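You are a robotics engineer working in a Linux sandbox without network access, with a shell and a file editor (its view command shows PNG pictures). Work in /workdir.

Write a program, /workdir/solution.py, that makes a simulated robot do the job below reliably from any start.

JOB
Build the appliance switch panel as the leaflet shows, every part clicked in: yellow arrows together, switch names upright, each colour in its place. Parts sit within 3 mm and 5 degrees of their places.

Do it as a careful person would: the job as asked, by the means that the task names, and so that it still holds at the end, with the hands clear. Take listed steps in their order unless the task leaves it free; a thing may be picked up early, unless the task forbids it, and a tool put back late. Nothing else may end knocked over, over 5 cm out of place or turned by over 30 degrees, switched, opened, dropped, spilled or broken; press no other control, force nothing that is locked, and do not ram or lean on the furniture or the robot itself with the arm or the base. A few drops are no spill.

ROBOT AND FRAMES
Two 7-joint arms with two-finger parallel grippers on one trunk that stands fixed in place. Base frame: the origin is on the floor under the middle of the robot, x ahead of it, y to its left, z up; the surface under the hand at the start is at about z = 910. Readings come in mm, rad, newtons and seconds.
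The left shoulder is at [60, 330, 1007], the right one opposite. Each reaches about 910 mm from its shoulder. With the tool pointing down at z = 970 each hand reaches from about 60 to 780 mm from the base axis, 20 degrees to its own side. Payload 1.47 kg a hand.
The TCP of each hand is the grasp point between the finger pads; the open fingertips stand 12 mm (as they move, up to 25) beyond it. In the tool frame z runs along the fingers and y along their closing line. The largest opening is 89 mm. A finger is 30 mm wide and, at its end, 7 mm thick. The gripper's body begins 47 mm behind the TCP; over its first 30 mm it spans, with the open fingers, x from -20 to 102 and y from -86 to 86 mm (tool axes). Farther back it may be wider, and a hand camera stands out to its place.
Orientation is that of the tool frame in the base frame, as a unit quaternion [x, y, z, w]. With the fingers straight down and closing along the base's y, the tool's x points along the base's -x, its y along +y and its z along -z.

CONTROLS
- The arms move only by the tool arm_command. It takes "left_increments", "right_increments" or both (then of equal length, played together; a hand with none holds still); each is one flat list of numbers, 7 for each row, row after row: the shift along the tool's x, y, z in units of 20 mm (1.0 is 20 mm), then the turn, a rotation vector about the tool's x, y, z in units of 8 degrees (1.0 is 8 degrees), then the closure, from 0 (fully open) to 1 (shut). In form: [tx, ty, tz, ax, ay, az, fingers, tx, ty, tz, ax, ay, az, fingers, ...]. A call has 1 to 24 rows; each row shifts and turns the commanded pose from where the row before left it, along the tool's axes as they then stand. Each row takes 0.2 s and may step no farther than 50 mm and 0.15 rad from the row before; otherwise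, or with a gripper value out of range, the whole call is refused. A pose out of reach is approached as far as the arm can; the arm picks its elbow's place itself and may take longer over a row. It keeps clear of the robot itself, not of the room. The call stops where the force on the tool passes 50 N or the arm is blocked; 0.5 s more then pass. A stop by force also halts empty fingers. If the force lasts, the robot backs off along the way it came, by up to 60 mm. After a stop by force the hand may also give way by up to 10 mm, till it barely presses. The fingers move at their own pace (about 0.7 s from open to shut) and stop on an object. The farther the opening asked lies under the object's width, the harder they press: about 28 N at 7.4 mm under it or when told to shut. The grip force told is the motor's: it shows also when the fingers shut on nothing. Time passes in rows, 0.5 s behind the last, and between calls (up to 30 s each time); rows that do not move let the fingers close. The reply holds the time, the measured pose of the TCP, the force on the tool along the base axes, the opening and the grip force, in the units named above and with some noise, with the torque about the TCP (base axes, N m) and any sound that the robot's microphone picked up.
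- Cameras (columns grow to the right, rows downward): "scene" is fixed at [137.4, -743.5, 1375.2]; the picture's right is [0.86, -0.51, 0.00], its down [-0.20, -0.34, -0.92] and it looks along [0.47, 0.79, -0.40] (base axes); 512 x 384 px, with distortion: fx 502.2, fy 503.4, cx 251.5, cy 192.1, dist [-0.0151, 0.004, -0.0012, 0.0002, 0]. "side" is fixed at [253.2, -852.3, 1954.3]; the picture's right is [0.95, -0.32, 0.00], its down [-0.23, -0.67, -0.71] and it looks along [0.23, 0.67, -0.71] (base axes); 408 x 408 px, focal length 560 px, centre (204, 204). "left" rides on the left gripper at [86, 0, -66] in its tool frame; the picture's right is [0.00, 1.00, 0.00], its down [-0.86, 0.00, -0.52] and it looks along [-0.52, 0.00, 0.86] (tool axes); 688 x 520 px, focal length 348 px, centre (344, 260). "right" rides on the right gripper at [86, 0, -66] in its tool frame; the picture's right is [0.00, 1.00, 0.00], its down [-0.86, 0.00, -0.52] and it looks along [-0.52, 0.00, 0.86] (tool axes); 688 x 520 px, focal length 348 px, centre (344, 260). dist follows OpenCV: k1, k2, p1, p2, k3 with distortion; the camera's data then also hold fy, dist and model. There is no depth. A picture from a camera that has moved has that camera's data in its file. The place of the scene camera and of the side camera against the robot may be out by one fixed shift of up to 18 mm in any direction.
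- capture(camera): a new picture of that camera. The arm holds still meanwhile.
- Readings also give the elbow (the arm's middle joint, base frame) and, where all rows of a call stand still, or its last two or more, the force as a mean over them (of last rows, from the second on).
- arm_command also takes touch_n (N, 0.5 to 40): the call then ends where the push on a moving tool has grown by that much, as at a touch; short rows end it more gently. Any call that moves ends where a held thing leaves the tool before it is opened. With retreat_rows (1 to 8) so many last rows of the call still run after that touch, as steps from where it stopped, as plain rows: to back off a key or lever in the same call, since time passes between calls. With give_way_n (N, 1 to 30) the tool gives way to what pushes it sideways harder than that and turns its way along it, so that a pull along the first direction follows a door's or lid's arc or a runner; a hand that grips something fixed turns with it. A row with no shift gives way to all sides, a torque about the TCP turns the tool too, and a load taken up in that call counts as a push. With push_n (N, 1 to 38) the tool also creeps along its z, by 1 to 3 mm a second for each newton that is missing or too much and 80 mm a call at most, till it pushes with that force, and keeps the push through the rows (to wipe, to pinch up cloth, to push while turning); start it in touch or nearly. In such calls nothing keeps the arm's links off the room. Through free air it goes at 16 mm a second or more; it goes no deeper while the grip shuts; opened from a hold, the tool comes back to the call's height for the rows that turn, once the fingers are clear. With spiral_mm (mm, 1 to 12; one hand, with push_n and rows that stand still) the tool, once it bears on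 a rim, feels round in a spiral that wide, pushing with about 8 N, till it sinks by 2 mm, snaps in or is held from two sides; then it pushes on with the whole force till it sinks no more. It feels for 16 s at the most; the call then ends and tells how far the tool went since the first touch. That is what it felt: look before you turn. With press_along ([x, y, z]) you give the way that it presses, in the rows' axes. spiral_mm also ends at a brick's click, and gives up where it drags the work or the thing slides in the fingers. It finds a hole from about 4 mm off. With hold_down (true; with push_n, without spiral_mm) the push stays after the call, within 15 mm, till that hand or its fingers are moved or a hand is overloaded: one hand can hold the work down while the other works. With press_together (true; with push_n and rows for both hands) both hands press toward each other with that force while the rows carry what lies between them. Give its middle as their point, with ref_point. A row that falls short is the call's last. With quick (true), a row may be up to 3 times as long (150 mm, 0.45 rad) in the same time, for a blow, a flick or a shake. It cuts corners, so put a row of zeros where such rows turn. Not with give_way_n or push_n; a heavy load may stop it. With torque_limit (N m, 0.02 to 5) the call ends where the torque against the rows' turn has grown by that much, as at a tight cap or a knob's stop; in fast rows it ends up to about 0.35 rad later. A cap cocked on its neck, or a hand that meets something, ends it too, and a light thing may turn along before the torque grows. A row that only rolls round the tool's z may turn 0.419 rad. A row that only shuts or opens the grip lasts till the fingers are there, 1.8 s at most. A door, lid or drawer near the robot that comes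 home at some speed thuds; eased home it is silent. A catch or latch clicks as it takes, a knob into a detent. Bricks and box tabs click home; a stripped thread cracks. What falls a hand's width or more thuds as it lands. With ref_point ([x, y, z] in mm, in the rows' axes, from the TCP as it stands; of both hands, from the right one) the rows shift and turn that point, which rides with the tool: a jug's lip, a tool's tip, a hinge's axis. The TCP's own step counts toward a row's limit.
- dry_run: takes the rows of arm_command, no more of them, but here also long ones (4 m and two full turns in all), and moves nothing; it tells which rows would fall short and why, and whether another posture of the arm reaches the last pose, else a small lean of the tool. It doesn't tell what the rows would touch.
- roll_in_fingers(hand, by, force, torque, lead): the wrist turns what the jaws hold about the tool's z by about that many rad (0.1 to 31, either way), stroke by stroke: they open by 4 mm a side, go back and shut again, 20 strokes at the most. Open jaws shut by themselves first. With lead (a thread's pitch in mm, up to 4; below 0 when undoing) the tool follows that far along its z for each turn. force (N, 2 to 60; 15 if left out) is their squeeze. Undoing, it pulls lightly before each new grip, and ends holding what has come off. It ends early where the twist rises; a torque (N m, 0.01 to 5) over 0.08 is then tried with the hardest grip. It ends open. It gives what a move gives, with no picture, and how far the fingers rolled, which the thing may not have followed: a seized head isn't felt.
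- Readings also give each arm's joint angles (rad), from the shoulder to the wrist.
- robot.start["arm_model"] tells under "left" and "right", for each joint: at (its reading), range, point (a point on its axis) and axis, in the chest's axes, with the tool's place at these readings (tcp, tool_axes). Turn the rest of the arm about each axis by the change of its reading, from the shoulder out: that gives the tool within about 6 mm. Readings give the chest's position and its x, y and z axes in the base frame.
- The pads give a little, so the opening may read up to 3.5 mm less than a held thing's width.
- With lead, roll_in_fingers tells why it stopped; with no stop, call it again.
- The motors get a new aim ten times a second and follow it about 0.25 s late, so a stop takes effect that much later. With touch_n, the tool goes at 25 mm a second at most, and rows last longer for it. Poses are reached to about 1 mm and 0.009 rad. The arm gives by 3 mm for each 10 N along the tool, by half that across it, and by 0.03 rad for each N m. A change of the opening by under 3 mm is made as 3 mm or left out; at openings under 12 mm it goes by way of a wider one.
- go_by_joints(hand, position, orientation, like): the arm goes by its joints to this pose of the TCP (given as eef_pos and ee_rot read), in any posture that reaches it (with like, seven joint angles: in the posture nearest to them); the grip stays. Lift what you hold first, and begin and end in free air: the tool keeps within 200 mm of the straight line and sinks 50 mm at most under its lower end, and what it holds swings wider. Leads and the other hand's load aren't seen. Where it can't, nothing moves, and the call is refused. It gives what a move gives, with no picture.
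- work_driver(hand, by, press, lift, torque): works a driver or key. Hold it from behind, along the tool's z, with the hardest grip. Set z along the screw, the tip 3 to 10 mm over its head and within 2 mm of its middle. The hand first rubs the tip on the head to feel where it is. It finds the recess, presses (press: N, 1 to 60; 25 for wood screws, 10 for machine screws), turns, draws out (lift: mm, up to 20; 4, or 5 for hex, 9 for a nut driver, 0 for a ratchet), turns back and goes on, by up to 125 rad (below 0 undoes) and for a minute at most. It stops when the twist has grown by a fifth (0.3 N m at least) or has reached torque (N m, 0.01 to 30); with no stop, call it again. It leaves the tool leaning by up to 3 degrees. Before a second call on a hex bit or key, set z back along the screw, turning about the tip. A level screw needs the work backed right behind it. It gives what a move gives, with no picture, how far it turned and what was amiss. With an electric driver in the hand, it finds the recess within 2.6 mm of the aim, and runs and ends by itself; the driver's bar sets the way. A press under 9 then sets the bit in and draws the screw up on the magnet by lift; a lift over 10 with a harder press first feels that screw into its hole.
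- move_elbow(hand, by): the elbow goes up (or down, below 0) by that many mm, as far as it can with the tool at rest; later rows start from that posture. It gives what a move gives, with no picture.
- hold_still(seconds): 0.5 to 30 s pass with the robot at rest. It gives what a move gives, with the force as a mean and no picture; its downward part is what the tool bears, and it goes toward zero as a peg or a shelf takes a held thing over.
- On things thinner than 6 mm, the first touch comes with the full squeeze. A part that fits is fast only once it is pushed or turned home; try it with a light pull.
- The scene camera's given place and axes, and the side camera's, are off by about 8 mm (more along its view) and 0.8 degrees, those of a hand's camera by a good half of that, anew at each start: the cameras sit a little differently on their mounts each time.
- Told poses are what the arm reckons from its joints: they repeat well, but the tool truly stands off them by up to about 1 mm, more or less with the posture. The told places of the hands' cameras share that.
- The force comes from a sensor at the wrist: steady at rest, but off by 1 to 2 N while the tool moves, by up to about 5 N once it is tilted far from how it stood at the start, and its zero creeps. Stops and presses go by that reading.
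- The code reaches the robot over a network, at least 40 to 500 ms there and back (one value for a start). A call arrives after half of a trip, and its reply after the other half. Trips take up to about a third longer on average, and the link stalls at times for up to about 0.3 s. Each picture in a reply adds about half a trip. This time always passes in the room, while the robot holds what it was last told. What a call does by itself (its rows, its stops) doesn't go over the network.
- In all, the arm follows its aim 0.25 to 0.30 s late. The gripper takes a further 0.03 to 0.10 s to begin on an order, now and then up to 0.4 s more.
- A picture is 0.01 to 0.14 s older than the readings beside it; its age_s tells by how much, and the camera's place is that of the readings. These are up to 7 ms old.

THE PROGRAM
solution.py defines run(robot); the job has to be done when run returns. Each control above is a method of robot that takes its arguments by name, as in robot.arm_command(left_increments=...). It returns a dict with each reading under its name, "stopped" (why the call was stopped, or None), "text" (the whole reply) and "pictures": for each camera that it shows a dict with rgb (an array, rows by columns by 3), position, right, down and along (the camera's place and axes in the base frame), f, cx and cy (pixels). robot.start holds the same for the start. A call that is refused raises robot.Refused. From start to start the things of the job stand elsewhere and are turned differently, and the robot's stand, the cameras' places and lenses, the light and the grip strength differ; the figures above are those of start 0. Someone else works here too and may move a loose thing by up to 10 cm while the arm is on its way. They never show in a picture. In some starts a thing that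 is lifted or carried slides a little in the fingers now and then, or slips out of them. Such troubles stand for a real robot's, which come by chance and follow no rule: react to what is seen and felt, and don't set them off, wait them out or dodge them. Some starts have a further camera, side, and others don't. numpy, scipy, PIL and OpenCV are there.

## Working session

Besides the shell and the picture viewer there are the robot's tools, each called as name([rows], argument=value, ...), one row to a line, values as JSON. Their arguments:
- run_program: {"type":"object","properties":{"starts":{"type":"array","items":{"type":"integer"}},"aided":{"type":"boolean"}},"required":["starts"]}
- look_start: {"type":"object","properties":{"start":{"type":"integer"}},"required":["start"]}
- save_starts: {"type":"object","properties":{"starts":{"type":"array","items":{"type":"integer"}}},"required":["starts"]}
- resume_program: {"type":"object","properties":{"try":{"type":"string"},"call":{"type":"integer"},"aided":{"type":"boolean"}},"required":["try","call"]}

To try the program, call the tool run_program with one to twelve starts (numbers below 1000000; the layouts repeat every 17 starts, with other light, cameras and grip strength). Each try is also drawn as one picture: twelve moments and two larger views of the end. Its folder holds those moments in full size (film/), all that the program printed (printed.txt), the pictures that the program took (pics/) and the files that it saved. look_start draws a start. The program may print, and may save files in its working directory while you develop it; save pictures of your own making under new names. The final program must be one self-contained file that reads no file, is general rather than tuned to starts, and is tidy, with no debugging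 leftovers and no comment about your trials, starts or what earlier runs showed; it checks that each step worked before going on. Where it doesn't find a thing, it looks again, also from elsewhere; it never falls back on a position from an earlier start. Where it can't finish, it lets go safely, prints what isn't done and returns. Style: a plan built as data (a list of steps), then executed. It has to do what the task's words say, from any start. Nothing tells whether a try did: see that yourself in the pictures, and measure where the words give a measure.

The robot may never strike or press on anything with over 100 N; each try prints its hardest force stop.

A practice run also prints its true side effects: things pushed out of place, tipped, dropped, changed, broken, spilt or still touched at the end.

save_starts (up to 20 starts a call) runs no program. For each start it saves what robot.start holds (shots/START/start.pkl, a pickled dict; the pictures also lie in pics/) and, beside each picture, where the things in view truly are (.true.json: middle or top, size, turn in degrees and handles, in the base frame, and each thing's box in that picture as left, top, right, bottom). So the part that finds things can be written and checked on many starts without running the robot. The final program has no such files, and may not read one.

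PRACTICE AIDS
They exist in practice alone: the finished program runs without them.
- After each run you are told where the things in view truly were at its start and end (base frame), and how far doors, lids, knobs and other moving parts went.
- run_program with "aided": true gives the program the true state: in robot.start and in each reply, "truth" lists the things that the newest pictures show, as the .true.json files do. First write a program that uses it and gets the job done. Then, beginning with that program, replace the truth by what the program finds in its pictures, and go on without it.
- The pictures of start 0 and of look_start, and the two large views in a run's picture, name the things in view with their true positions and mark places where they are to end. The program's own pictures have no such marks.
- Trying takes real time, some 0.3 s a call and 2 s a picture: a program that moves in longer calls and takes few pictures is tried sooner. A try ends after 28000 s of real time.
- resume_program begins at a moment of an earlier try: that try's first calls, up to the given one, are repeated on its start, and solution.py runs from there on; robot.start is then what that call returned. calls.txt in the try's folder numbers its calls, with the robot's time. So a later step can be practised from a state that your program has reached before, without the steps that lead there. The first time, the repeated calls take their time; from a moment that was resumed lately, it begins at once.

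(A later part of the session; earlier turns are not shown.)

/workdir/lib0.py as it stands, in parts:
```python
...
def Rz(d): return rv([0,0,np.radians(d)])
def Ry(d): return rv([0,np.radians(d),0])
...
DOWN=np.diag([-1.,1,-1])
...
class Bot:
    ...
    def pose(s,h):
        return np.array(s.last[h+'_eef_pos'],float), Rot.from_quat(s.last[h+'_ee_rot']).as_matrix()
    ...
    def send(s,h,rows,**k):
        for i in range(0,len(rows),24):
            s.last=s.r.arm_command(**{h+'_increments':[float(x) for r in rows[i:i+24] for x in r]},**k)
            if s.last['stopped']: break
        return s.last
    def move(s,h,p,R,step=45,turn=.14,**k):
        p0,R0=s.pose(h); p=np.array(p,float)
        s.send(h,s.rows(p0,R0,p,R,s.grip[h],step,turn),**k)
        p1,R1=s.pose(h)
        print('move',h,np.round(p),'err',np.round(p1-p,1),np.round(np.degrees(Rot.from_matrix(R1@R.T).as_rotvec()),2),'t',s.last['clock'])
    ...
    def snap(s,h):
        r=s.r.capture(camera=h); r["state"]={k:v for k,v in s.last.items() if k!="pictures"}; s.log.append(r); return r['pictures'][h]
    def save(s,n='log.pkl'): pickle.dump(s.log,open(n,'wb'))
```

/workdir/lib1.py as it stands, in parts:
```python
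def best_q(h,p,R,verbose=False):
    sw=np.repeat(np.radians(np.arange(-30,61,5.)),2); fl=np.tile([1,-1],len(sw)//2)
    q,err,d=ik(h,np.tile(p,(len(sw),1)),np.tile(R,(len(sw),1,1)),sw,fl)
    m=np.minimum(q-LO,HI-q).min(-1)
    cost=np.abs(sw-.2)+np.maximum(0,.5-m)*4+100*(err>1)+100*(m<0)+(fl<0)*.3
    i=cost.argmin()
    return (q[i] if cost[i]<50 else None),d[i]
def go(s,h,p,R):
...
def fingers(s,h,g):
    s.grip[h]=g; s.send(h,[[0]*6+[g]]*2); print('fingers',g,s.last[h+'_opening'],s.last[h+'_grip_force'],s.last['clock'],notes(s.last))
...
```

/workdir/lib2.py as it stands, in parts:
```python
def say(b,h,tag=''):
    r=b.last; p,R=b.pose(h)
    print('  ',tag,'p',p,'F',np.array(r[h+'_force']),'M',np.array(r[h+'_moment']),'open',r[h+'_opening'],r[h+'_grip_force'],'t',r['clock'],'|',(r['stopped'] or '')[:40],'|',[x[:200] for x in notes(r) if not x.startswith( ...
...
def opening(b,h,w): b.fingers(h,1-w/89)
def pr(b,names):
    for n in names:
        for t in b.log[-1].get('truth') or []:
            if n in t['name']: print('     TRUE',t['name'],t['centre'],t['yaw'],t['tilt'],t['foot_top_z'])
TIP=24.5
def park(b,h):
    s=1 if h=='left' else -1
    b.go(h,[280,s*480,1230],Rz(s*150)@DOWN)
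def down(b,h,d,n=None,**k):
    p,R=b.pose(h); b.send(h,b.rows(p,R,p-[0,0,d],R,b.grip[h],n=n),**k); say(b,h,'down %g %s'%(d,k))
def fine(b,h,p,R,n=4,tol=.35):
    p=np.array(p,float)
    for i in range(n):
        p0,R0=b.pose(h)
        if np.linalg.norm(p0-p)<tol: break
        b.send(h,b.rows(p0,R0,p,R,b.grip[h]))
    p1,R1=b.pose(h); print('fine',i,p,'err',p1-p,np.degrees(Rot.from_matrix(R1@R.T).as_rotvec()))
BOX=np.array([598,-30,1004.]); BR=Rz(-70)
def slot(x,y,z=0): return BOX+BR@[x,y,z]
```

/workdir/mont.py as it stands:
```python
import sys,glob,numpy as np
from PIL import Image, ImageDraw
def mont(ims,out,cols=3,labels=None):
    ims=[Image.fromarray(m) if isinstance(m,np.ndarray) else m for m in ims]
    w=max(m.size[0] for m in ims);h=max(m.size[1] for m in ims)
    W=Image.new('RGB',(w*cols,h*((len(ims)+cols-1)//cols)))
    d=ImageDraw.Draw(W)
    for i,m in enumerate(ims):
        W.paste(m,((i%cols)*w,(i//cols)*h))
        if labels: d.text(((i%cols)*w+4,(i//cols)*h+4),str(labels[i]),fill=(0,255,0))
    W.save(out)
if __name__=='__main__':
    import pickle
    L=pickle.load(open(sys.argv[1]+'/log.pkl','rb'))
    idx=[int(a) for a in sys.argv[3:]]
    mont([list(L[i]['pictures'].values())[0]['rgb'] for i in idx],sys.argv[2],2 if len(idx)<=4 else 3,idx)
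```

```bash
cd /workdir; 
cat > e3.py <<'EOF'
def run(robot):
    b=Bot(robot); h='right'; b.grip[h]=1
    R=Rz(-70+180)@DOWN
    z=10.5-8+TIP
    def rel(): print('      rel',BR.T@(b.pose(h)[0]-slot(0,-33,z)),BR.T@b.last[h+'_force'])
    for y in (1.3,-1.8):
      fine(b,h,slot(0,-33+y,z+30),R); rel()
      for k in range(2):
        b.send(h,[[0]*6+[1]]*6,push_n=8); say(b,h,'push'); rel()
      b.move(h,slot(0,-33,z+38),R)
    fine(b,h,slot(2.5,-33+2.8,z+30),R); rel()
    b.send(h,[[0]*6+[1]]*2,push_n=10,spiral_mm=4); say(b,h,'push'); rel(); print(b.last['text'], b.last.keys())
    b.snap(h); pr(b,['fuse module'])
    p=b.pose(h)[0]; x=(BR.T@(p-BOX))[0]
    opening(b,h,46); b.snap(h); pr(b,['fuse module'])
    b.move(h,slot(x,-33,10.5+TIP+20),R); opening(b,h,29); fine(b,h,slot(x,-33,10.5+TIP+5),R)
    for f in (3,6,9,12,15,18,22,26,30,34,38):
        b.send(h,[[0]*6+[b.grip[h]]]*6,push_n=f); say(b,h,'push %d'%f)
    down(b,h,-70); b.snap(h);pr(b,['fuse module'])
    b.save()
EOF
cat lib0.py kin_.py lib1.py lib2.py e3.py > solution.py
```

```text
(no output)
```

resume_program(try="runs/011_start8", call=42, aided=true)

```text
start 8: the program ran to its end; ended at 111 s after 39 calls; force stops 0; side effects: none; picture: runs/013_start8/film.png
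truly, at the start (base frame, mm): back box block middle [598.0, -30.0, 961.0], turned -70.0 degrees; grid frame middle [520.0, 178.0, 935.0], turned -86.0 degrees; red switch module middle [688.0, 391.0, 922.0], turned -120.0 degrees; blue switch module middle [654.0, 126.0, 939.0], turned -86.0 degrees; black switch module middle [650.0, 186.0, 939.0], turned -86.0 degrees; fuse module middle [674.0, -178.0, 937.0], turned -86.0 degrees; fuse module middle [737.0, -220.0, 928.0], turned 4.0 degrees; fuse module middle [565.0, -355.0, 931.0], turned -106.0 degrees; face plate middle [548.0, -246.0, 938.0], turned -86.0 degrees; brown fuse carrier middle [590.0, 391.0, 917.0], turned 179.0 degrees; black fuse carrier middle [517.0, 397.0, 917.0], turned 100.0 degrees; red fuse carrier middle [520.0, 428.0, 917.0], turned -134.0 degrees; switch parts board middle [574.0, -29.0, 921.0], turned -86.0 degrees
truly, at the end (base frame, mm): back box block middle [599.0, -29.0, 961.0], turned -70.0 degrees; grid frame middle [599.0, -29.0, 1002.0], turned -70.0 degrees; red switch module middle [688.0, 391.0, 922.0], turned -120.0 degrees; blue switch module middle [654.0, 127.0, 939.0], turned -86.0 degrees; black switch module middle [650.0, 186.0, 939.0], turned -86.0 degrees; fuse module middle [569.0, -43.0, 997.0], turned -70.0 degrees; fuse module middle [738.0, -220.0, 928.0], turned 4.0 degrees; fuse module middle [566.0, -355.0, 931.0], turned -106.0 degrees; face plate middle [548.0, -246.0, 938.0], turned -86.0 degrees; brown fuse carrier middle [590.0, 391.0, 917.0], turned 179.0 degrees; black fuse carrier middle [517.0, 397.0, 917.0], turned 100.0 degrees; red fuse carrier middle [520.0, 428.0, 917.0], turned -134.0 degrees; switch parts board middle [574.0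, -29.0, 921.0], turned -86.0 degrees; switch leaflet middle [909.0, 49.0, 1043.0], turned -87.0 degrees
ht_eef_pos', 'right_ee_rot', 'right_force', 'right_mean force', 'right_moment', 'right_opening', 'right_grip_force', 'right_joint angles', 'right_elbow', "right joints allow a turn about the tool's z of", 'the right tool went since the first touch', 'chest position', 'chest axes', 'stopped in row 2 (right hand)', 'truth', 'pictures'])
     TRUE fuse module [569.0, -44.0, 997.0] -71.0 0 [978.0, 1015.0]
     TRUE fuse module [737.0, -220.0, 928.0] 4.0 79 [909.0, 946.0]
     TRUE fuse module [565.0, -355.0, 931.0] -106.0 90 [919.0, 944.0]
fingers 0.4831460674157303 46.4 0.0 80.2 []
     TRUE fuse module [569.0, -44.0, 997.0] -71.0 0 [978.0, 1015.0]
     TRUE fuse module [737.0, -220.0, 928.0] 4.0 79 [909.0, 946.0]
     TRUE fuse module [565.0, -355.0, 931.0] -106.0 90 [919.0, 944.0]
move right [ 568.  -44. 1059.] err [ 0.6 -0.3 -0.4] [0.32 0.06 0.11] t 81.8
fingers 0.6741573033707865 29.4 0.2 83.2 []
fine 3 [ 567.95  -43.92 1044.  ] err [ 0.35  0.22 -0.5 ] [-0.44  0.17 -0.37]
   push 3 p [ 568.4  -43.7 1039.3] F [0.6 0.8 3.8] M [ 0.03 -0.07  0.  ] open 29.4 0.2 t 88.9 |  | []
   push 6 p [ 568.5  -43.6 1039.3] F [-1.1 -0.7  5.6] M [ 0.02 -0.02  0.01] open 29.4 0.3 t 90.8 |  | []
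   push 9 p [ 568.6  -43.6 1039.2] F [-1.7 -1.2  9.4] M [0.   0.06 0.  ] open 30.1 1.4 t 92.8 |  | []
   push 12 p [ 568.7  -43.4 1039.1] F [-0.8 -1.1 10.9] M [0.02 0.12 0.  ] open 29.1 0.9 t 95.3 |  | []
   push 15 p [ 568.4  -43.5 1039.1] F [-1.8 -1.4 15.3] M [0.02 0.19 0.  ] open 29.4 1.5 t 97.3 |  | []
   push 18 p [ 568.4  -43.5 1039. ] F [-2.3 -1.9 17.8] M [ 0.    0.23 -0.01] open 30.1 1.9 t 99.2 |  | []
   push 22 p [ 569.1  -43.2 1039. ] F [-1.9 -2.  21.4] M [-0.04  0.26  0.03] open 30.7 3.0 t 101.7 |  | []
   push 26 p [ 567.9  -43.6 1039.6] F [0.  0.5 0.1] M [-0.07  0.    0.  ] open 29.4 0.3 t 102.6 | stopped in row 1 (right hand): the held  | []
   push 30 p [ 568.9  -43.  1039.3] F [-5.8 -4.5 28.8] M [-0.25  0.69  0.02] open 31.4 4.8 t 104.6 |  | []
   push 34 p [ 568.8  -43.  1039.2] F [-8.  -5.  33.4] M [-0.27  0.79  0.  ] open 31.7 6.9 t 106.7 |  | []
   push 38 p [ 567.8  -43.5 1039.6] F [-11.3  -6.9  39.1] M [-0.37  0.92 -0.01] open 27.5 8.3 t 108.6 |  | []
   down -70 {} p [ 568.6  -43.9 1080.7] F [-0.1  0.1 -0.4] M [-0.01 -0.02  0.  ] open 28.5 0.0 t 110.3 |  | []
     TRUE fuse module [569.0, -43.0, 997.0] -70.0 0 [978.0, 1015.0]
     TRUE fuse module [738.0, -220.0, 928.0] 4.0 79 [909.0, 946.0]
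     TRUE fuse module [566.0, -355.0, 931.0] -106.0 90 [919.0, 944.0]
```

```bash
cd /workdir; cat runs/013*/printed.txt | cut -c1-400 | grep -v '^move' | grep -v '^left' | head -42
```

```text
fine 3 [ 568.21  -40.84 1061.  ] err [ 0.09  0.44 -0.4 ] [ 0.07  0.09 -0.21]
      rel [-0.39  1.53 29.6 ] [ 0.06 -0.13 -0.3 ]
   push p [ 568.   -41.5 1049.4] F [-2.9 -0.9 -1.1] M [-0.08  0.09  0.03] open 38.1 27.9 t 60.1 |  | []
      rel [ 0.55  0.88 18.4 ] [-0.15 -3.03 -1.1 ]
   push p [ 567.7  -40.8 1032.9] F [-2.9 -0.6  1.5] M [-0.03  0.05  0.  ] open 38.1 28.0 t 62.1 |  | []
      rel [-0.21  0.83  1.9 ] [-0.43 -2.93  1.5 ]
fine 2 [ 565.3  -41.9 1061. ] err [ 0.2  0.2 -0.1] [-0.12  0.23 -0.3 ]
      rel [-0.12 -1.54 29.9 ] [-0.26 -0.44 -0.2 ]
   push p [ 565.1  -41.2 1057.6] F [-0.5 -0.6  8.1] M [-0.03  0.18 -0.01] open 38.1 27.9 t 67.1 |  | []
      rel [-0.73 -1.75 26.6 ] [ 0.39 -0.68  8.1 ]
   push p [ 565.2  -41.2 1057.6] F [-0.3 -0.4  6.8] M [-0.1   0.11  0.  ] open 38.1 28.3 t 69.0 |  | []
      rel [-0.69 -1.65 26.6 ] [ 0.27 -0.42  6.8 ]
fine 3 [ 570.48  -42.68 1061.  ] err [0.12 0.18 0.5 ] [0.07 0.09 0.2 ]
      rel [ 2.37  2.98 30.5 ] [ 0.03 -0.22 -0.3 ]
   push p [ 569.1  -43.5 1031.7] F [-0.4  0.1  0.5] M [-0.01 -0.02  0.  ] open 38.1 27.8 t 78.6 | stopped in row 2 (right hand): it sank a | ['the right tool went since the first touch: [-0.1, -0.9, -25.1]']
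      rel [2.8  1.23 0.7 ] [-0.23 -0.34  0.5 ]
clock: 78.6
right_eef_pos: [569.1, -43.5, 1031.7]
right_ee_rot: [0.817, -0.576, -0.002, 0.002]
right_force: [-0.4, 0.1, 0.5]
right_mean force: [-1.88, -1.03, 3.97]
right_moment: [-0.01, -0.02, 0.0]
right_opening: 38.1
right_grip_force: 27.8
right_joint angles: [0.248, 0.403, 0.349, 1.349, -0.134, 1.417, 1.822]
right_elbow: [210.9, -272.9, 1257.0]
right joints allow a turn about the tool's z of: [1.222, -5.236]
the right tool went since the first touch: [-0.1, -0.9, -25.1]
chest position: [-0.0, 0.1, 1006.9]
chest axes: [[1.0, 0.0, 0.0], [0.0, 1.0, 0.0], [0.0, 0.0, 1.0]]
stopped in row 2 (right hand): it sank and bears again, or is held from two sides; the commanded pose is now the measured one dict_keys(['stopped', 'text', 'clock', 'left_eef_pos', 'left_ee_rot', 'left_force', 'left_mean force', 'left_moment', 'left_opening', 'left_grip_force', 'left_joint angles', 'left_elbow', 'right_eef_pos', 'right_ee_rot', 'right_force', 'right_mean force', 'right_moment', 'r
     TRUE fuse module [569.0, -44.0, 997.0] -71.0 0 [978.0, 1015.0]
     TRUE fuse module [737.0, -220.0, 928.0] 4.0 79 [909.0, 946.0]
     TRUE fuse module [565.0, -355.0, 931.0] -106.0 90 [919.0, 944.0]
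fingers 0.4831460674157303 46.4 0.0 80.2 []
     TRUE fuse module [569.0, -44.0, 997.0] -71.0 0 [978.0, 1015.0]
     TRUE fuse module [737.0, -220.0, 928.0] 4.0 79 [909.0, 946.0]
     TRUE fuse module [565.0, -355.0, 931.0] -106.0 90 [919.0, 944.0]
fingers 0.6741573033707865 29.4 0.2 83.2 []
fine 3 [ 567.95  -43.92 1044.  ] err [ 0.35  0.22 -0.5 ] [-0.44  0.17 -0.37]
   push 3 p [ 568.4  -43.7 1039.3] F [0.6 0.8 3.8] M [ 0.03 -0.07  0.  ] open 29.4 0.2 t 88.9 |  | []
   push 6 p [ 568.5  -43.6 1039.3] F [-1.1 -0.7  5.6] M [ 0.02 -0.02  0.01] open 29.4 0.3 t 90.8 |  | []
```

```bash
cd /workdir; 
cat > e3.py <<'EOF'
def run(robot):
    b=Bot(robot); h='right'; b.grip[h]=1
    R=Rz(-70+180)@DOWN
    z=10.5-8+TIP
    def rel(): print('      rel',BR.T@(b.pose(h)[0]-slot(0,-33,z)),BR.T@b.last[h+'_force'])
    fine(b,h,slot(4,-33+.4,z+30),R)
    b.send(h,[[0]*6+[1]]*2,push_n=6,spiral_mm=4); say(b,h,'push'); rel()
    for x in (3.5,3,2.5,2,1.5,1,.5,0):
        fine(b,h,slot(x,-33+.4,z+7),R,tol=.5)
        b.send(h,[[0]*6+[1]]*10,push_n=5); say(b,h,'x %g'%x); rel()
        if (BR.T@(b.pose(h)[0]-slot(0,-33,z)))[2]>.9: break
    for f in (7,9,12,15,18,22,26,30,34,38):
        b.send(h,[[0]*6+[b.grip[h]]]*6,push_n=f); say(b,h,'push %d'%f); rel()
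        if 'heard' in b.last['text']: print(b.last.keys()); break
    b.snap(h);pr(b,['fuse module','box'])
    for i in range(6): down(b,h,-6)
    b.snap(h);pr(b,['fuse module','box'])
    b.save()
EOF
cat lib0.py kin_.py lib1.py lib2.py e3.py > solution.py
```

```text
(no output)
```

resume_program(try="runs/011_start8", call=42, aided=true)

```text
start 8: the program ran to its end; ended at 129 s after 44 calls; force stops 0; side effects: grid holder is still touched; picture: runs/014_start8/film.png
truly, at the start (base frame, mm): back box block middle [598.0, -30.0, 961.0], turned -70.0 degrees; grid frame middle [520.0, 178.0, 935.0], turned -86.0 degrees; red switch module middle [688.0, 391.0, 922.0], turned -120.0 degrees; blue switch module middle [654.0, 126.0, 939.0], turned -86.0 degrees; black switch module middle [650.0, 186.0, 939.0], turned -86.0 degrees; fuse module middle [674.0, -178.0, 937.0], turned -86.0 degrees; fuse module middle [737.0, -220.0, 928.0], turned 4.0 degrees; fuse module middle [565.0, -355.0, 931.0], turned -106.0 degrees; face plate middle [548.0, -246.0, 938.0], turned -86.0 degrees; brown fuse carrier middle [590.0, 391.0, 917.0], turned 179.0 degrees; black fuse carrier middle [517.0, 397.0, 917.0], turned 100.0 degrees; red fuse carrier middle [520.0, 428.0, 917.0], turned -134.0 degrees; switch parts board middle [574.0, -29.0, 921.0], turned -86.0 degrees
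truly, at the end (base frame, mm): back box block middle [597.0, -33.0, 973.0], turned -72.0 degrees; grid frame middle [599.0, -32.0, 1013.0], turned -72.0 degrees; red switch module middle [688.0, 391.0, 922.0], turned -120.0 degrees; blue switch module middle [654.0, 126.0, 939.0], turned -86.0 degrees; black switch module middle [650.0, 186.0, 939.0], turned -86.0 degrees; fuse module middle [567.0, -43.0, 1009.0], turned -71.0 degrees; fuse module middle [738.0, -220.0, 928.0], turned 4.0 degrees; fuse module middle [566.0, -355.0, 931.0], turned -106.0 degrees; face plate middle [548.0, -246.0, 938.0], turned -86.0 degrees; brown fuse carrier middle [590.0, 391.0, 917.0], turned 179.0 degrees; black fuse carrier middle [517.0, 397.0, 917.0], turned 100.0 degrees; red fuse carrier middle [520.0, 428.0, 917.0], turned -134.0 degrees; switch parts board middle [574.0, -29.0, 921.0], turned -86.0 degrees; switch leaflet middle [909.0, 49.0, 1043.0], turned -87.0 degrees
.02 1.02 0.7 ] [-0.03 -2.12 -4.  ]
   push 12 p [ 568.4  -42.  1031.7] F [-0.9 -0.7 -0.4] M [ 0.07 -0.09  0.01] open 38.4 27.9 t 109.0 |  | []
      rel [1.15 1.08 0.7 ] [ 0.35 -1.09 -0.4 ]
   push 15 p [ 568.4  -42.  1031.7] F [-0.5 -0.5  2.4] M [ 0.07 -0.06  0.  ] open 38.4 27.9 t 110.9 |  | []
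      rel [1.15 1.08 0.7 ] [ 0.3  -0.64  2.4 ]
   push 18 p [ 568.4  -42.  1031.6] F [-0.8 -0.7  3.7] M [ 0.04 -0.05  0.  ] open 38.4 27.5 t 112.9 |  | []
      rel [1.15 1.08 0.6 ] [ 0.38 -0.99  3.7 ]
   push 22 p [ 568.4  -42.  1031.6] F [-2.1 -1.7  8.9] M [ 0.    0.07 -0.01] open 38.4 28.0 t 114.9 |  | []
      rel [1.15 1.08 0.6 ] [ 0.88 -2.55  8.9 ]
   push 26 p [ 568.4  -42.  1031.6] F [-3.7 -2.7 13.3] M [ 0.    0.11 -0.01] open 38.4 27.8 t 116.8 |  | []
      rel [1.15 1.08 0.6 ] [ 1.27 -4.4  13.3 ]
   push 30 p [ 568.5  -42.  1031.6] F [-5.  -3.6 17. ] M [-0.03  0.17 -0.02] open 38.4 28.6 t 118.8 |  | []
      rel [1.19 1.17 0.6 ] [ 1.67 -5.93 17.  ]
   push 34 p [ 568.5  -42.  1031.6] F [-6.1 -4.4 20.9] M [-0.06  0.23 -0.03] open 38.4 27.6 t 120.7 |  | []
      rel [1.19 1.17 0.6 ] [ 2.05 -7.24 20.9 ]
   push 38 p [ 568.5  -41.9 1031.6] F [-7.1 -5.2 24.9] M [-0.11  0.35 -0.01] open 38.4 28.0 t 122.7 |  | []
      rel [1.09 1.21 0.6 ] [ 2.46 -8.45 24.9 ]
     TRUE fuse module [569.0, -42.0, 997.0] -71.0 0 [978.0, 1015.0]
     TRUE fuse module [738.0, -220.0, 928.0] 4.0 79 [909.0, 946.0]
     TRUE fuse module [566.0, -355.0, 931.0] -106.0 90 [919.0, 944.0]
     TRUE back box block [600.0, -31.0, 961.0] -72.0 0 [919.0, 1004.0]
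   down -6 {} p [ 568.5  -42.  1031.6] F [-3.2 -2.1 16.5] M [-0.03  0.13 -0.04] open 38.4 27.7 t 124.0 |  | []
   down -6 {} p [ 568.6  -42.  1031.6] F [-3.8 -2.7  9.2] M [ 0.13 -0.06 -0.05] open 38.4 27.8 t 124.9 |  | []
   down -6 {} p [ 568.6  -42.  1031.6] F [-2.3 -1.2  0.9] M [ 0.27 -0.3  -0.08] open 38.4 27.5 t 125.8 |  | []
   down -6 {} p [ 568.9  -42.2 1032.7] F [ 1.   0.3 -9.5] M [ 0.22 -0.12 -0.04] open 38.4 27.6 t 126.8 |  | []
   down -6 {} p [ 568.3  -42.3 1038.4] F [ -0.3   0.4 -13.3] M [-0.18  0.36  0.  ] open 38.4 28.3 t 127.9 |  | []
   down -6 {} p [ 567.4  -42.7 1043.8] F [ -0.1   0.2 -13.5] M [-0.16  0.37 -0.01] open 38.4 27.9 t 128.8 |  | []
     TRUE fuse module [567.0, -43.0, 1009.0] -71.0 2 [990.0, 1028.0]
     TRUE fuse module [738.0, -220.0, 928.0] 4.0 79 [909.0, 946.0]
     TRUE fuse module [566.0, -355.0, 931.0] -106.0 90 [919.0, 944.0]
     TRUE back box block [597.0, -33.0, 973.0] -72.0 2 [927.0, 1018.0]
```

```bash
cd /workdir; cat runs/014*/printed.txt | cut -c1-200 | grep -v '^move' | grep -v '^fine' | head -32
```

```text
   push p [ 566.   -40.  1031.3] F [1.7 2.1 0.3] M [ 0.06 -0.06  0.01] open 38.1 28.4 t 71.7 | stopped in row 2 (right hand): it sank a | ['the right tool went since the first touch: [-2.9, 4.6, -0.3]
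      rel [-1.55 -0.49  0.3 ] [-1.39  2.32  0.3 ]
   x 3.5 p [ 569.2  -44.5 1031.6] F [-1.8 -1.   4.7] M [-0.22  0.45 -0.11] open 38.1 28.3 t 78.3 |  | []
      rel [3.78 0.98 0.6 ] [ 0.32 -2.03  4.7 ]
   x 3 p [ 569.1  -43.2 1031.3] F [ 0.3  0.6 -8.2] M [-0.12  0.1  -0.03] open 38.1 27.9 t 86.0 |  | []
      rel [2.52 1.33 0.3 ] [-0.46  0.49 -8.2 ]
   x 2.5 p [ 568.8  -43.4 1031.5] F [-0.6 -0.3 -8.4] M [0.02 0.03 0.  ] open 38.4 27.4 t 92.8 |  | []
      rel [2.6  0.98 0.5 ] [ 0.08 -0.67 -8.4 ]
   x 2 p [ 568.4  -41.7 1031.5] F [-1.7  0.  -8. ] M [-0.06 -0.12 -0.01] open 38.4 27.6 t 98.4 |  | []
      rel [0.87 1.18 0.5 ] [-0.58 -1.6  -8.  ]
   x 1.5 p [ 567.6  -42.  1033.1] F [-1.1  0.4 -8.6] M [-0.14 -0.08 -0.04] open 38.4 27.8 t 103.1 |  | []
      rel [0.88 0.33 2.1 ] [-0.75 -0.9  -8.6 ]
   push 7 p [ 568.4  -42.  1031.9] F [-1.6 -0.5 -6.6] M [-0.01 -0.24 -0.01] open 38.4 28.2 t 105.1 |  | []
      rel [1.15 1.08 0.9 ] [-0.08 -1.67 -6.6 ]
   push 9 p [ 568.3  -41.9 1031.7] F [-2.  -0.7 -4. ] M [ 0.02 -0.22  0.01] open 38.4 28.0 t 107.0 |  | []
      rel [1.02 1.02 0.7 ] [-0.03 -2.12 -4.  ]
   push 12 p [ 568.4  -42.  1031.7] F [-0.9 -0.7 -0.4] M [ 0.07 -0.09  0.01] open 38.4 27.9 t 109.0 |  | []
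      rel [1.15 1.08 0.7 ] [ 0.35 -1.09 -0.4 ]
   push 15 p [ 568.4  -42.  1031.7] F [-0.5 -0.5  2.4] M [ 0.07 -0.06  0.  ] open 38.4 27.9 t 110.9 |  | []
      rel [1.15 1.08 0.7 ] [ 0.3  -0.64  2.4 ]
   push 18 p [ 568.4  -42.  1031.6] F [-0.8 -0.7  3.7] M [ 0.04 -0.05  0.  ] open 38.4 27.5 t 112.9 |  | []
      rel [1.15 1.08 0.6 ] [ 0.38 -0.99  3.7 ]
   push 22 p [ 568.4  -42.  1031.6] F [-2.1 -1.7  8.9] M [ 0.    0.07 -0.01] open 38.4 28.0 t 114.9 |  | []
      rel [1.15 1.08 0.6 ] [ 0.88 -2.55  8.9 ]
   push 26 p [ 568.4  -42.  1031.6] F [-3.7 -2.7 13.3] M [ 0.    0.11 -0.01] open 38.4 27.8 t 116.8 |  | []
      rel [1.15 1.08 0.6 ] [ 1.27 -4.4  13.3 ]
   push 30 p [ 568.5  -42.  1031.6] F [-5.  -3.6 17. ] M [-0.03  0.17 -0.02] open 38.4 28.6 t 118.8 |  | []
      rel [1.19 1.17 0.6 ] [ 1.67 -5.93 17.  ]
   push 34 p [ 568.5  -42.  1031.6] F [-6.1 -4.4 20.9] M [-0.06  0.23 -0.03] open 38.4 27.6 t 120.7 |  | []
      rel [1.19 1.17 0.6 ] [ 2.05 -7.24 20.9 ]
   push 38 p [ 568.5  -41.9 1031.6] F [-7.1 -5.2 24.9] M [-0.11  0.35 -0.01] open 38.4 28.0 t 122.7 |  | []
      rel [1.09 1.21 0.6 ] [ 2.46 -8.45 24.9 ]
```

```bash
cd /workdir; cat runs/014*/printed.txt | head -4; sed -n 43,48p runs/014*/calls.txt
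```

```text
fine 3 [ 568.73  -44.91 1061.  ] err [ 0.07 -0.19  0.2 ] [-0.07 -0.09 -0.05]
   push p [ 566.   -40.  1031.3] F [1.7 2.1 0.3] M [ 0.06 -0.06  0.01] open 38.1 28.4 t 71.7 | stopped in row 2 (right hand): it sank a | ['the right tool went since the first touch: [-2.9, 4.6, -0.3]', 'heard: snap']
      rel [-1.55 -0.49  0.3 ] [-1.39  2.32  0.3 ]
fine 3 [ 568.56  -44.44 1038.  ] err [-0.16 -0.16  0.4 ] [-0.09  0.07  0.11]
43 55.4 s arm_command
44 56.4 s arm_command
45 57.4 s arm_command
46 71.7 s arm_command
47 72.6 s arm_command
48 73.6 s arm_command
```

```bash
cd /workdir
cat >> lib2.py <<'EOF'
def press(b,h,fs=(5,7,9,12,15,18,22,26,30,34,38),**k):
    for f in fs:
        b.send(h,[[0]*6+[b.grip[h]]]*5,push_n=f,**k); say(b,h,'push %d'%f)
        if 'heard' in b.last['text']: break
def relax(b,h):
    b.send(h,[[0]*6+[b.grip[h]]]*6,push_n=1); say(b,h,'relax')
EOF
cat > e4.py <<'EOF'
def run(robot):
    b=Bot(robot); h='right'; b.grip[h]=1
    R=Rz(-70+180)@DOWN
    z=10.5-8+TIP
    def rel(): print('      rel',BR.T@(b.pose(h)[0]-slot(0,-33,z)),BR.T@b.last[h+'_force'])
    fine(b,h,slot(.8,-33+.4,z+30),R)
    b.send(h,[[0]*6+[1]]*14,push_n=4); say(b,h,'push'); rel()
    press(b,h); rel(); relax(b,h); opening(b,h,50)
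    b.move(h,slot(0,-33,100),R); b.snap(h); pr(b,['fuse module','box'])
    opening(b,h,42); R=Rz(-86+180)@DOWN
    b.go(h,[548,-246,1110],R); b.move(h,[548,-246,1010],R); b.snap(h)
    fine(b,h,[548,-246,943-5+TIP],R); b.fingers(h,1); say(b,h); b.snap(h)
    b.move(h,[548,-246,1090],R); say(b,h); b.snap(h); pr(b,['plate'])
    R=Rz(-70+180)@DOWN
    b.move(h,slot(0,0,80),R); fine(b,h,slot(0,0,15+10-5+TIP+3),R); b.snap(h); pr(b,['plate'])
    b.send(h,[[0]*6+[1]]*10,push_n=4); say(b,h,'push'); b.snap(h); pr(b,['plate'])
    opening(b,h,32); b.snap(h); pr(b,['plate'])
    b.move(h,slot(0,0,60),R); b.fingers(h,1); fine(b,h,slot(0,0,42),R); b.snap(h)
    press(b,h); b.snap(h); pr(b,['plate','box']); relax(b,h)
    b.move(h,slot(0,0,110),R); b.snap(h); park(b,h)
    # carrier
    h='left'; opening(b,h,44)
    P=Rz(-1)@Ry(81); top=np.array([590,391,917.])+P[:,2]*12.5
    R=Ry(25)@Rz(179)@DOWN
    print(R)
    corner=np.array([top[0]+3,top[1],911.5]); p=corner-R@[15,0,TIP]
    b.go(h,p+[0,0,120],R); b.move(h,p-R[:,2]*30,R); b.snap(h); fine(b,h,p,R); say(b,h); b.fingers(h,1); b.snap(h); pr(b,['brown'])
    p,R=b.pose(h); Rg=P.T@R; pg=P.T@(p-top)
    b.move(h,p+[0,0,100],R); b.snap(h); pr(b,['brown'])
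    for yaw in range(0,360,30):
        P2=Rz(yaw); t2=np.array([340,200,935.]); q,d=best_q(h,t2+P2@pg,P2@Rg); print(yaw,(P2@Rg)[:,2],q,d)
    b.save()
EOF
cat lib0.py kin_.py lib1.py lib2.py e4.py > solution.py
```

```text
(no output)
```

resume_program(try="runs/011_start8", call=42, aided=true)

```text
start 8: the program ran to its end; ended at 149 s after 69 calls; force stops 0; side effects: grid fuse brown is still touched; picture: runs/015_start8/film.png
truly, at the start (base frame, mm): back box block middle [598.0, -30.0, 961.0], turned -70.0 degrees; grid frame middle [520.0, 178.0, 935.0], turned -86.0 degrees; red switch module middle [688.0, 391.0, 922.0], turned -120.0 degrees; blue switch module middle [654.0, 126.0, 939.0], turned -86.0 degrees; black switch module middle [650.0, 186.0, 939.0], turned -86.0 degrees; fuse module middle [674.0, -178.0, 937.0], turned -86.0 degrees; fuse module middle [737.0, -220.0, 928.0], turned 4.0 degrees; fuse module middle [565.0, -355.0, 931.0], turned -106.0 degrees; face plate middle [548.0, -246.0, 938.0], turned -86.0 degrees; brown fuse carrier middle [590.0, 391.0, 917.0], turned 179.0 degrees; black fuse carrier middle [517.0, 397.0, 917.0], turned 100.0 degrees; red fuse carrier middle [520.0, 428.0, 917.0], turned -134.0 degrees; switch parts board middle [574.0, -29.0, 921.0], turned -86.0 degrees
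truly, at the end (base frame, mm): back box block middle [598.0, -30.0, 961.0], turned -70.0 degrees; grid frame middle [598.0, -30.0, 1002.0], turned -70.0 degrees; red switch module middle [688.0, 391.0, 922.0], turned -120.0 degrees; blue switch module middle [654.0, 126.0, 939.0], turned -86.0 degrees; black switch module middle [650.0, 186.0, 939.0], turned -86.0 degrees; fuse module middle [567.0, -41.0, 997.0], turned -70.0 degrees; fuse module middle [738.0, -220.0, 928.0], turned 4.0 degrees; fuse module middle [566.0, -355.0, 931.0], turned -106.0 degrees; face plate middle [598.0, -30.0, 1009.0], turned -70.0 degrees; brown fuse carrier middle [590.0, 390.0, 1017.0], turned 179.0 degrees; black fuse carrier middle [517.0, 397.0, 917.0], turned 100.0 degrees; red fuse carrier middle [520.0, 428.0, 917.0], turned -134.0 degrees; switch parts board middle [574.0, -29.0, 921.0], turned -86.0 degrees
 t 123.0 |  | []
   push 26 p [ 598.  -29. 1039.] F [-3.4 -2.2 26.5] M [-0.1   0.06  0.  ] open 0.0 22.1 t 124.8 |  | []
   push 30 p [ 598.   -29.  1038.9] F [-4.1 -2.7 30.4] M [-0.11  0.07  0.  ] open 0.0 22.1 t 126.5 |  | []
   push 34 p [ 597.7  -29.1 1037.9] F [-6.9 -5.  33.4] M [-0.17  0.16  0.01] open 0.0 22.3 t 128.3 |  | ['heard: snap']
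     TRUE face plate [598.0, -30.0, 1009.0] -70.0 0 [1004.0, 1014.0]
     TRUE back box block [598.0, -30.0, 961.0] -70.0 0 [919.0, 1004.0]
   relax p [ 597.7  -29.5 1038.1] F [-0.3  0.2  2.7] M [ 0.02  0.02 -0.01] open 0.0 22.0 t 130.6 |  | []
move right [ 598.  -30. 1114.] err [ 0.4  0.6 -0.6] [-0.03  0.16  0.04] t 131.9
go right [ 280. -480. 1230.] d 507 err [0.  0.1 0.3] [-0.17  0.19  0.13] dq [-0.  0.  0. -0. -0.  0. -0.] q [-0.37 -0.54 -0.13  1.75 -0.07  1.93 -1.02] dt 4.6 None
fingers 0.5056179775280899 43.5 0.1 138.6 []
[[ 0.91 -0.02 -0.42]
 [-0.02 -1.    0.  ]
 [-0.42  0.01 -0.91]]
NO IK left [ 602.11  391.05 1060.04] 657.3946199885191
move left [615. 391. 967.] err [0.  0.2 0.3] [ 0.15  0.07 -0.32] t 141.4
fine 3 [602.11 391.05 940.04] err [-0.51  0.05  0.26] [-0.   -0.04  0.06]
    p [601.6 391.1 940.3] F [ 0.2 -0.1  0. ] M [0.03 0.02 0.  ] open 43.5 0.0 t 145.6 |  | []
fingers 1 25.9 27.6 146.9 []
     TRUE brown fuse carrier [590.0, 391.0, 917.0] 179.0 81 [908.0, 926.0]
move left [ 602.  391. 1040.] err [ 0.4 -0.1  0.9] [ 0.11 -0.14 -0.02] t 148.8
     TRUE brown fuse carrier [590.0, 390.0, 1017.0] 179.0 81 [1008.0, 1026.0]
0 [ 0.83 -0.01 -0.56] [ 1.94 -0.38 -0.49  3.06  1.67 -1.15 -0.47] 163.26340626225888
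30 [ 0.72  0.41 -0.56] [ 1.34  0.09 -0.    2.6   2.09 -1.16 -0.47] 297.4616507276176
60 [ 0.42  0.71 -0.56] [ 1.92 -0.23 -0.8   2.48 -0.87  1.62  2.57] 332.97444507527877
90 [ 0.01  0.83 -0.56] [ 1.85  0.2  -0.97  2.16 -0.45  1.64  2.54] 415.11537988957525
120 [-0.41  0.72 -0.56] [ 1.58  0.51 -1.    1.89 -0.08  1.82  2.55] 477.9653583081431
150 [-0.71  0.42 -0.56] [-0.51  0.95  1.36  1.7  -0.45  2.17 -2.53] 518.1651034745909
180 [-0.83  0.01 -0.56] [-0.62  0.6   1.04  1.81 -0.05  1.9  -2.56] 494.75723949313334
210 [-0.72 -0.41 -0.56] [-0.83  0.32  0.93  2.05  0.31  1.71 -2.54] 442.24325771919183
240 [-0.42 -0.71 -0.56] [ 1.16 -0.17 -1.29  2.37  0.59  1.49 -2.43] 361.31578370500836
270 [-0.01 -0.83 -0.56] [-1.04  0.28  0.69  2.4  -2.32 -1.12  0.62] 352.24501872650114
300 [ 0.41 -0.72 -0.56] [ 0.54 -0.29 -1.1   2.85 -2.04 -0.83  0.61] 224.33922667785538
330 [ 0.71 -0.42 -0.56] None 110.37059853926485
```

```bash
cd /workdir; cat runs/015*/printed.txt | cut -c1-170 | grep -v '^move' | grep -v '^fine' | head -42; python3 mont.py runs/015_start8 v/a.png 0 2 4 5 6 8 10 11 12
```

```text
   push p [ 567.   -41.2 1033.6] F [-0.9  0.8  0. ] M [ 0.01 -0.03  0.  ] open 38.1 28.2 t 61.8 |  | []
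      rel [-0.08  0.04  2.6 ] [-1.06 -0.57  0.  ]
   push 5 p [ 567.1  -40.9 1033.1] F [-1.6 -0.1  5.3] M [0.01 0.03 0.  ] open 38.1 27.7 t 63.5 |  | []
   push 7 p [ 567.   -41.3 1033.1] F [-1.3  1.   6.6] M [0.04 0.02 0.  ] open 38.1 27.4 t 65.2 |  | []
   push 9 p [ 567.4  -41.  1032.8] F [-2.6 -0.8  9.3] M [-0.02  0.08  0.02] open 38.1 28.0 t 67.0 |  | []
   push 12 p [ 567.2  -41.1 1032.8] F [-1.2  0.1 11.7] M [0.01 0.01 0.  ] open 38.1 28.0 t 68.8 |  | []
   push 15 p [ 567.4  -41.1 1032.7] F [-4.9 -1.4 14.7] M [-0.02  0.11  0.04] open 38.1 28.3 t 70.5 |  | []
   push 18 p [ 567.3  -41.1 1032.6] F [-4.5 -1.  18.2] M [-0.01  0.08  0.04] open 38.1 27.5 t 72.3 |  | []
   push 22 p [ 567.   -41.  1031.6] F [-6.7 -2.5 21.3] M [-0.12  0.25 -0.03] open 38.1 28.3 t 74.0 |  | ['heard: snap']
      rel [-0.27  0.11  0.6 ] [ 0.06 -7.15 21.3 ]
   relax p [ 567.1  -40.9 1031.7] F [-2.7  1.2  0.1] M [ 0.12 -0.23 -0.04] open 38.1 27.9 t 76.0 |  | []
fingers 0.4382022471910112 50.6 0.1 77.4 []
     TRUE fuse module [567.0, -41.0, 997.0] -70.0 0 [978.0, 1015.0]
     TRUE fuse module [737.0, -220.0, 928.0] 4.0 79 [909.0, 946.0]
     TRUE fuse module [565.0, -355.0, 931.0] -106.0 90 [919.0, 944.0]
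     TRUE back box block [598.0, -30.0, 961.0] -70.0 0 [919.0, 1004.0]
fingers 0.5280898876404494 42.2 0.2 80.2 []
go right [ 548. -246. 1110.] d 546 err [-0.4  0.4 -0.2] [-0.01  0.16  0.13] dq [ 0.05 -0.02 -0.07  0.    0.02 -0.   -0.01] q [-0.85  0.15  1.12  1.54 -0.13  1.53  1.77] d
fingers 1 26.2 28.1 89.1 []
    p [ 547.2 -245.3  961.6] F [0.  0.1 0.2] M [-0.01  0.    0.  ] open 26.2 28.1 t 89.1 |  | []
    p [ 548.2 -247.7 1089.4] F [ 0.3 -0.1 -1.4] M [0.   0.05 0.  ] open 26.2 27.5 t 90.8 |  | []
     TRUE face plate [548.0, -247.0, 1066.0] -87.0 0 [1061.0, 1072.0]
     TRUE face plate [598.0, -30.0, 1028.0] -70.0 0 [1023.0, 1034.0]
   push p [ 598.3  -29.8 1039.8] F [0.6 0.  2.9] M [-0.09  0.12 -0.02] open 26.2 28.3 t 101.5 |  | []
     TRUE face plate [599.0, -30.0, 1016.0] -70.0 0 [1011.0, 1022.0]
fingers 0.6404494382022472 31.7 0.0 103.3 []
     TRUE face plate [598.0, -30.0, 1010.0] -70.0 0 [1005.0, 1015.0]
fingers 1 0.0 23.4 106.2 []
   push 5 p [ 598.1  -29.2 1039.3] F [-0.6 -0.8  5.7] M [0.02 0.   0.01] open 0.0 22.0 t 112.5 |  | []
   push 7 p [ 597.8  -29.2 1039.3] F [0.4 0.2 6.8] M [ 0.03 -0.05  0.  ] open 0.0 22.0 t 114.3 |  | []
   push 9 p [ 598.   -29.  1039.2] F [-0.7 -1.   9.7] M [0.01 0.   0.01] open 0.0 22.0 t 116.0 |  | []
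   push 12 p [ 597.9  -29.1 1039.2] F [ 0.1 -0.2 11.8] M [ 0.01 -0.03  0.01] open 0.0 21.7 t 117.8 |  | []
   push 15 p [ 598.   -29.1 1039.1] F [-1.2 -0.2 15.6] M [-0.02 -0.01  0.  ] open 0.0 21.9 t 119.5 |  | []
   push 18 p [ 598.   -29.  1039.1] F [-2.  -1.  18.5] M [-0.02  0.01  0.  ] open 0.0 22.4 t 121.3 |  | []
   push 22 p [ 598.   -29.  1039.1] F [-2.6 -1.7 22.6] M [-0.05  0.05  0.  ] open 0.0 21.9 t 123.0 |  | []
   push 26 p [ 598.  -29. 1039.] F [-3.4 -2.2 26.5] M [-0.1   0.06  0.  ] open 0.0 22.1 t 124.8 |  | []
   push 30 p [ 598.   -29.  1038.9] F [-4.1 -2.7 30.4] M [-0.11  0.07  0.  ] open 0.0 22.1 t 126.5 |  | []
   push 34 p [ 597.7  -29.1 1037.9] F [-6.9 -5.  33.4] M [-0.17  0.16  0.01] open 0.0 22.3 t 128.3 |  | ['heard: snap']
     TRUE face plate [598.0, -30.0, 1009.0] -70.0 0 [1004.0, 1014.0]
     TRUE back box block [598.0, -30.0, 961.0] -70.0 0 [919.0, 1004.0]
   relax p [ 597.7  -29.5 1038.1] F [-0.3  0.2  2.7] M [ 0.02  0.02 -0.01] open 0.0 22.0 t 130.6 |  | []
go right [ 280. -480. 1230.] d 507 err [0.  0.1 0.3] [-0.17  0.19  0.13] dq [-0.  0.  0. -0. -0.  0. -0.] q [-0.37 -0.54 -0.13  1.75 -0.07  1.93 -1.02] dt 4.6 None
```

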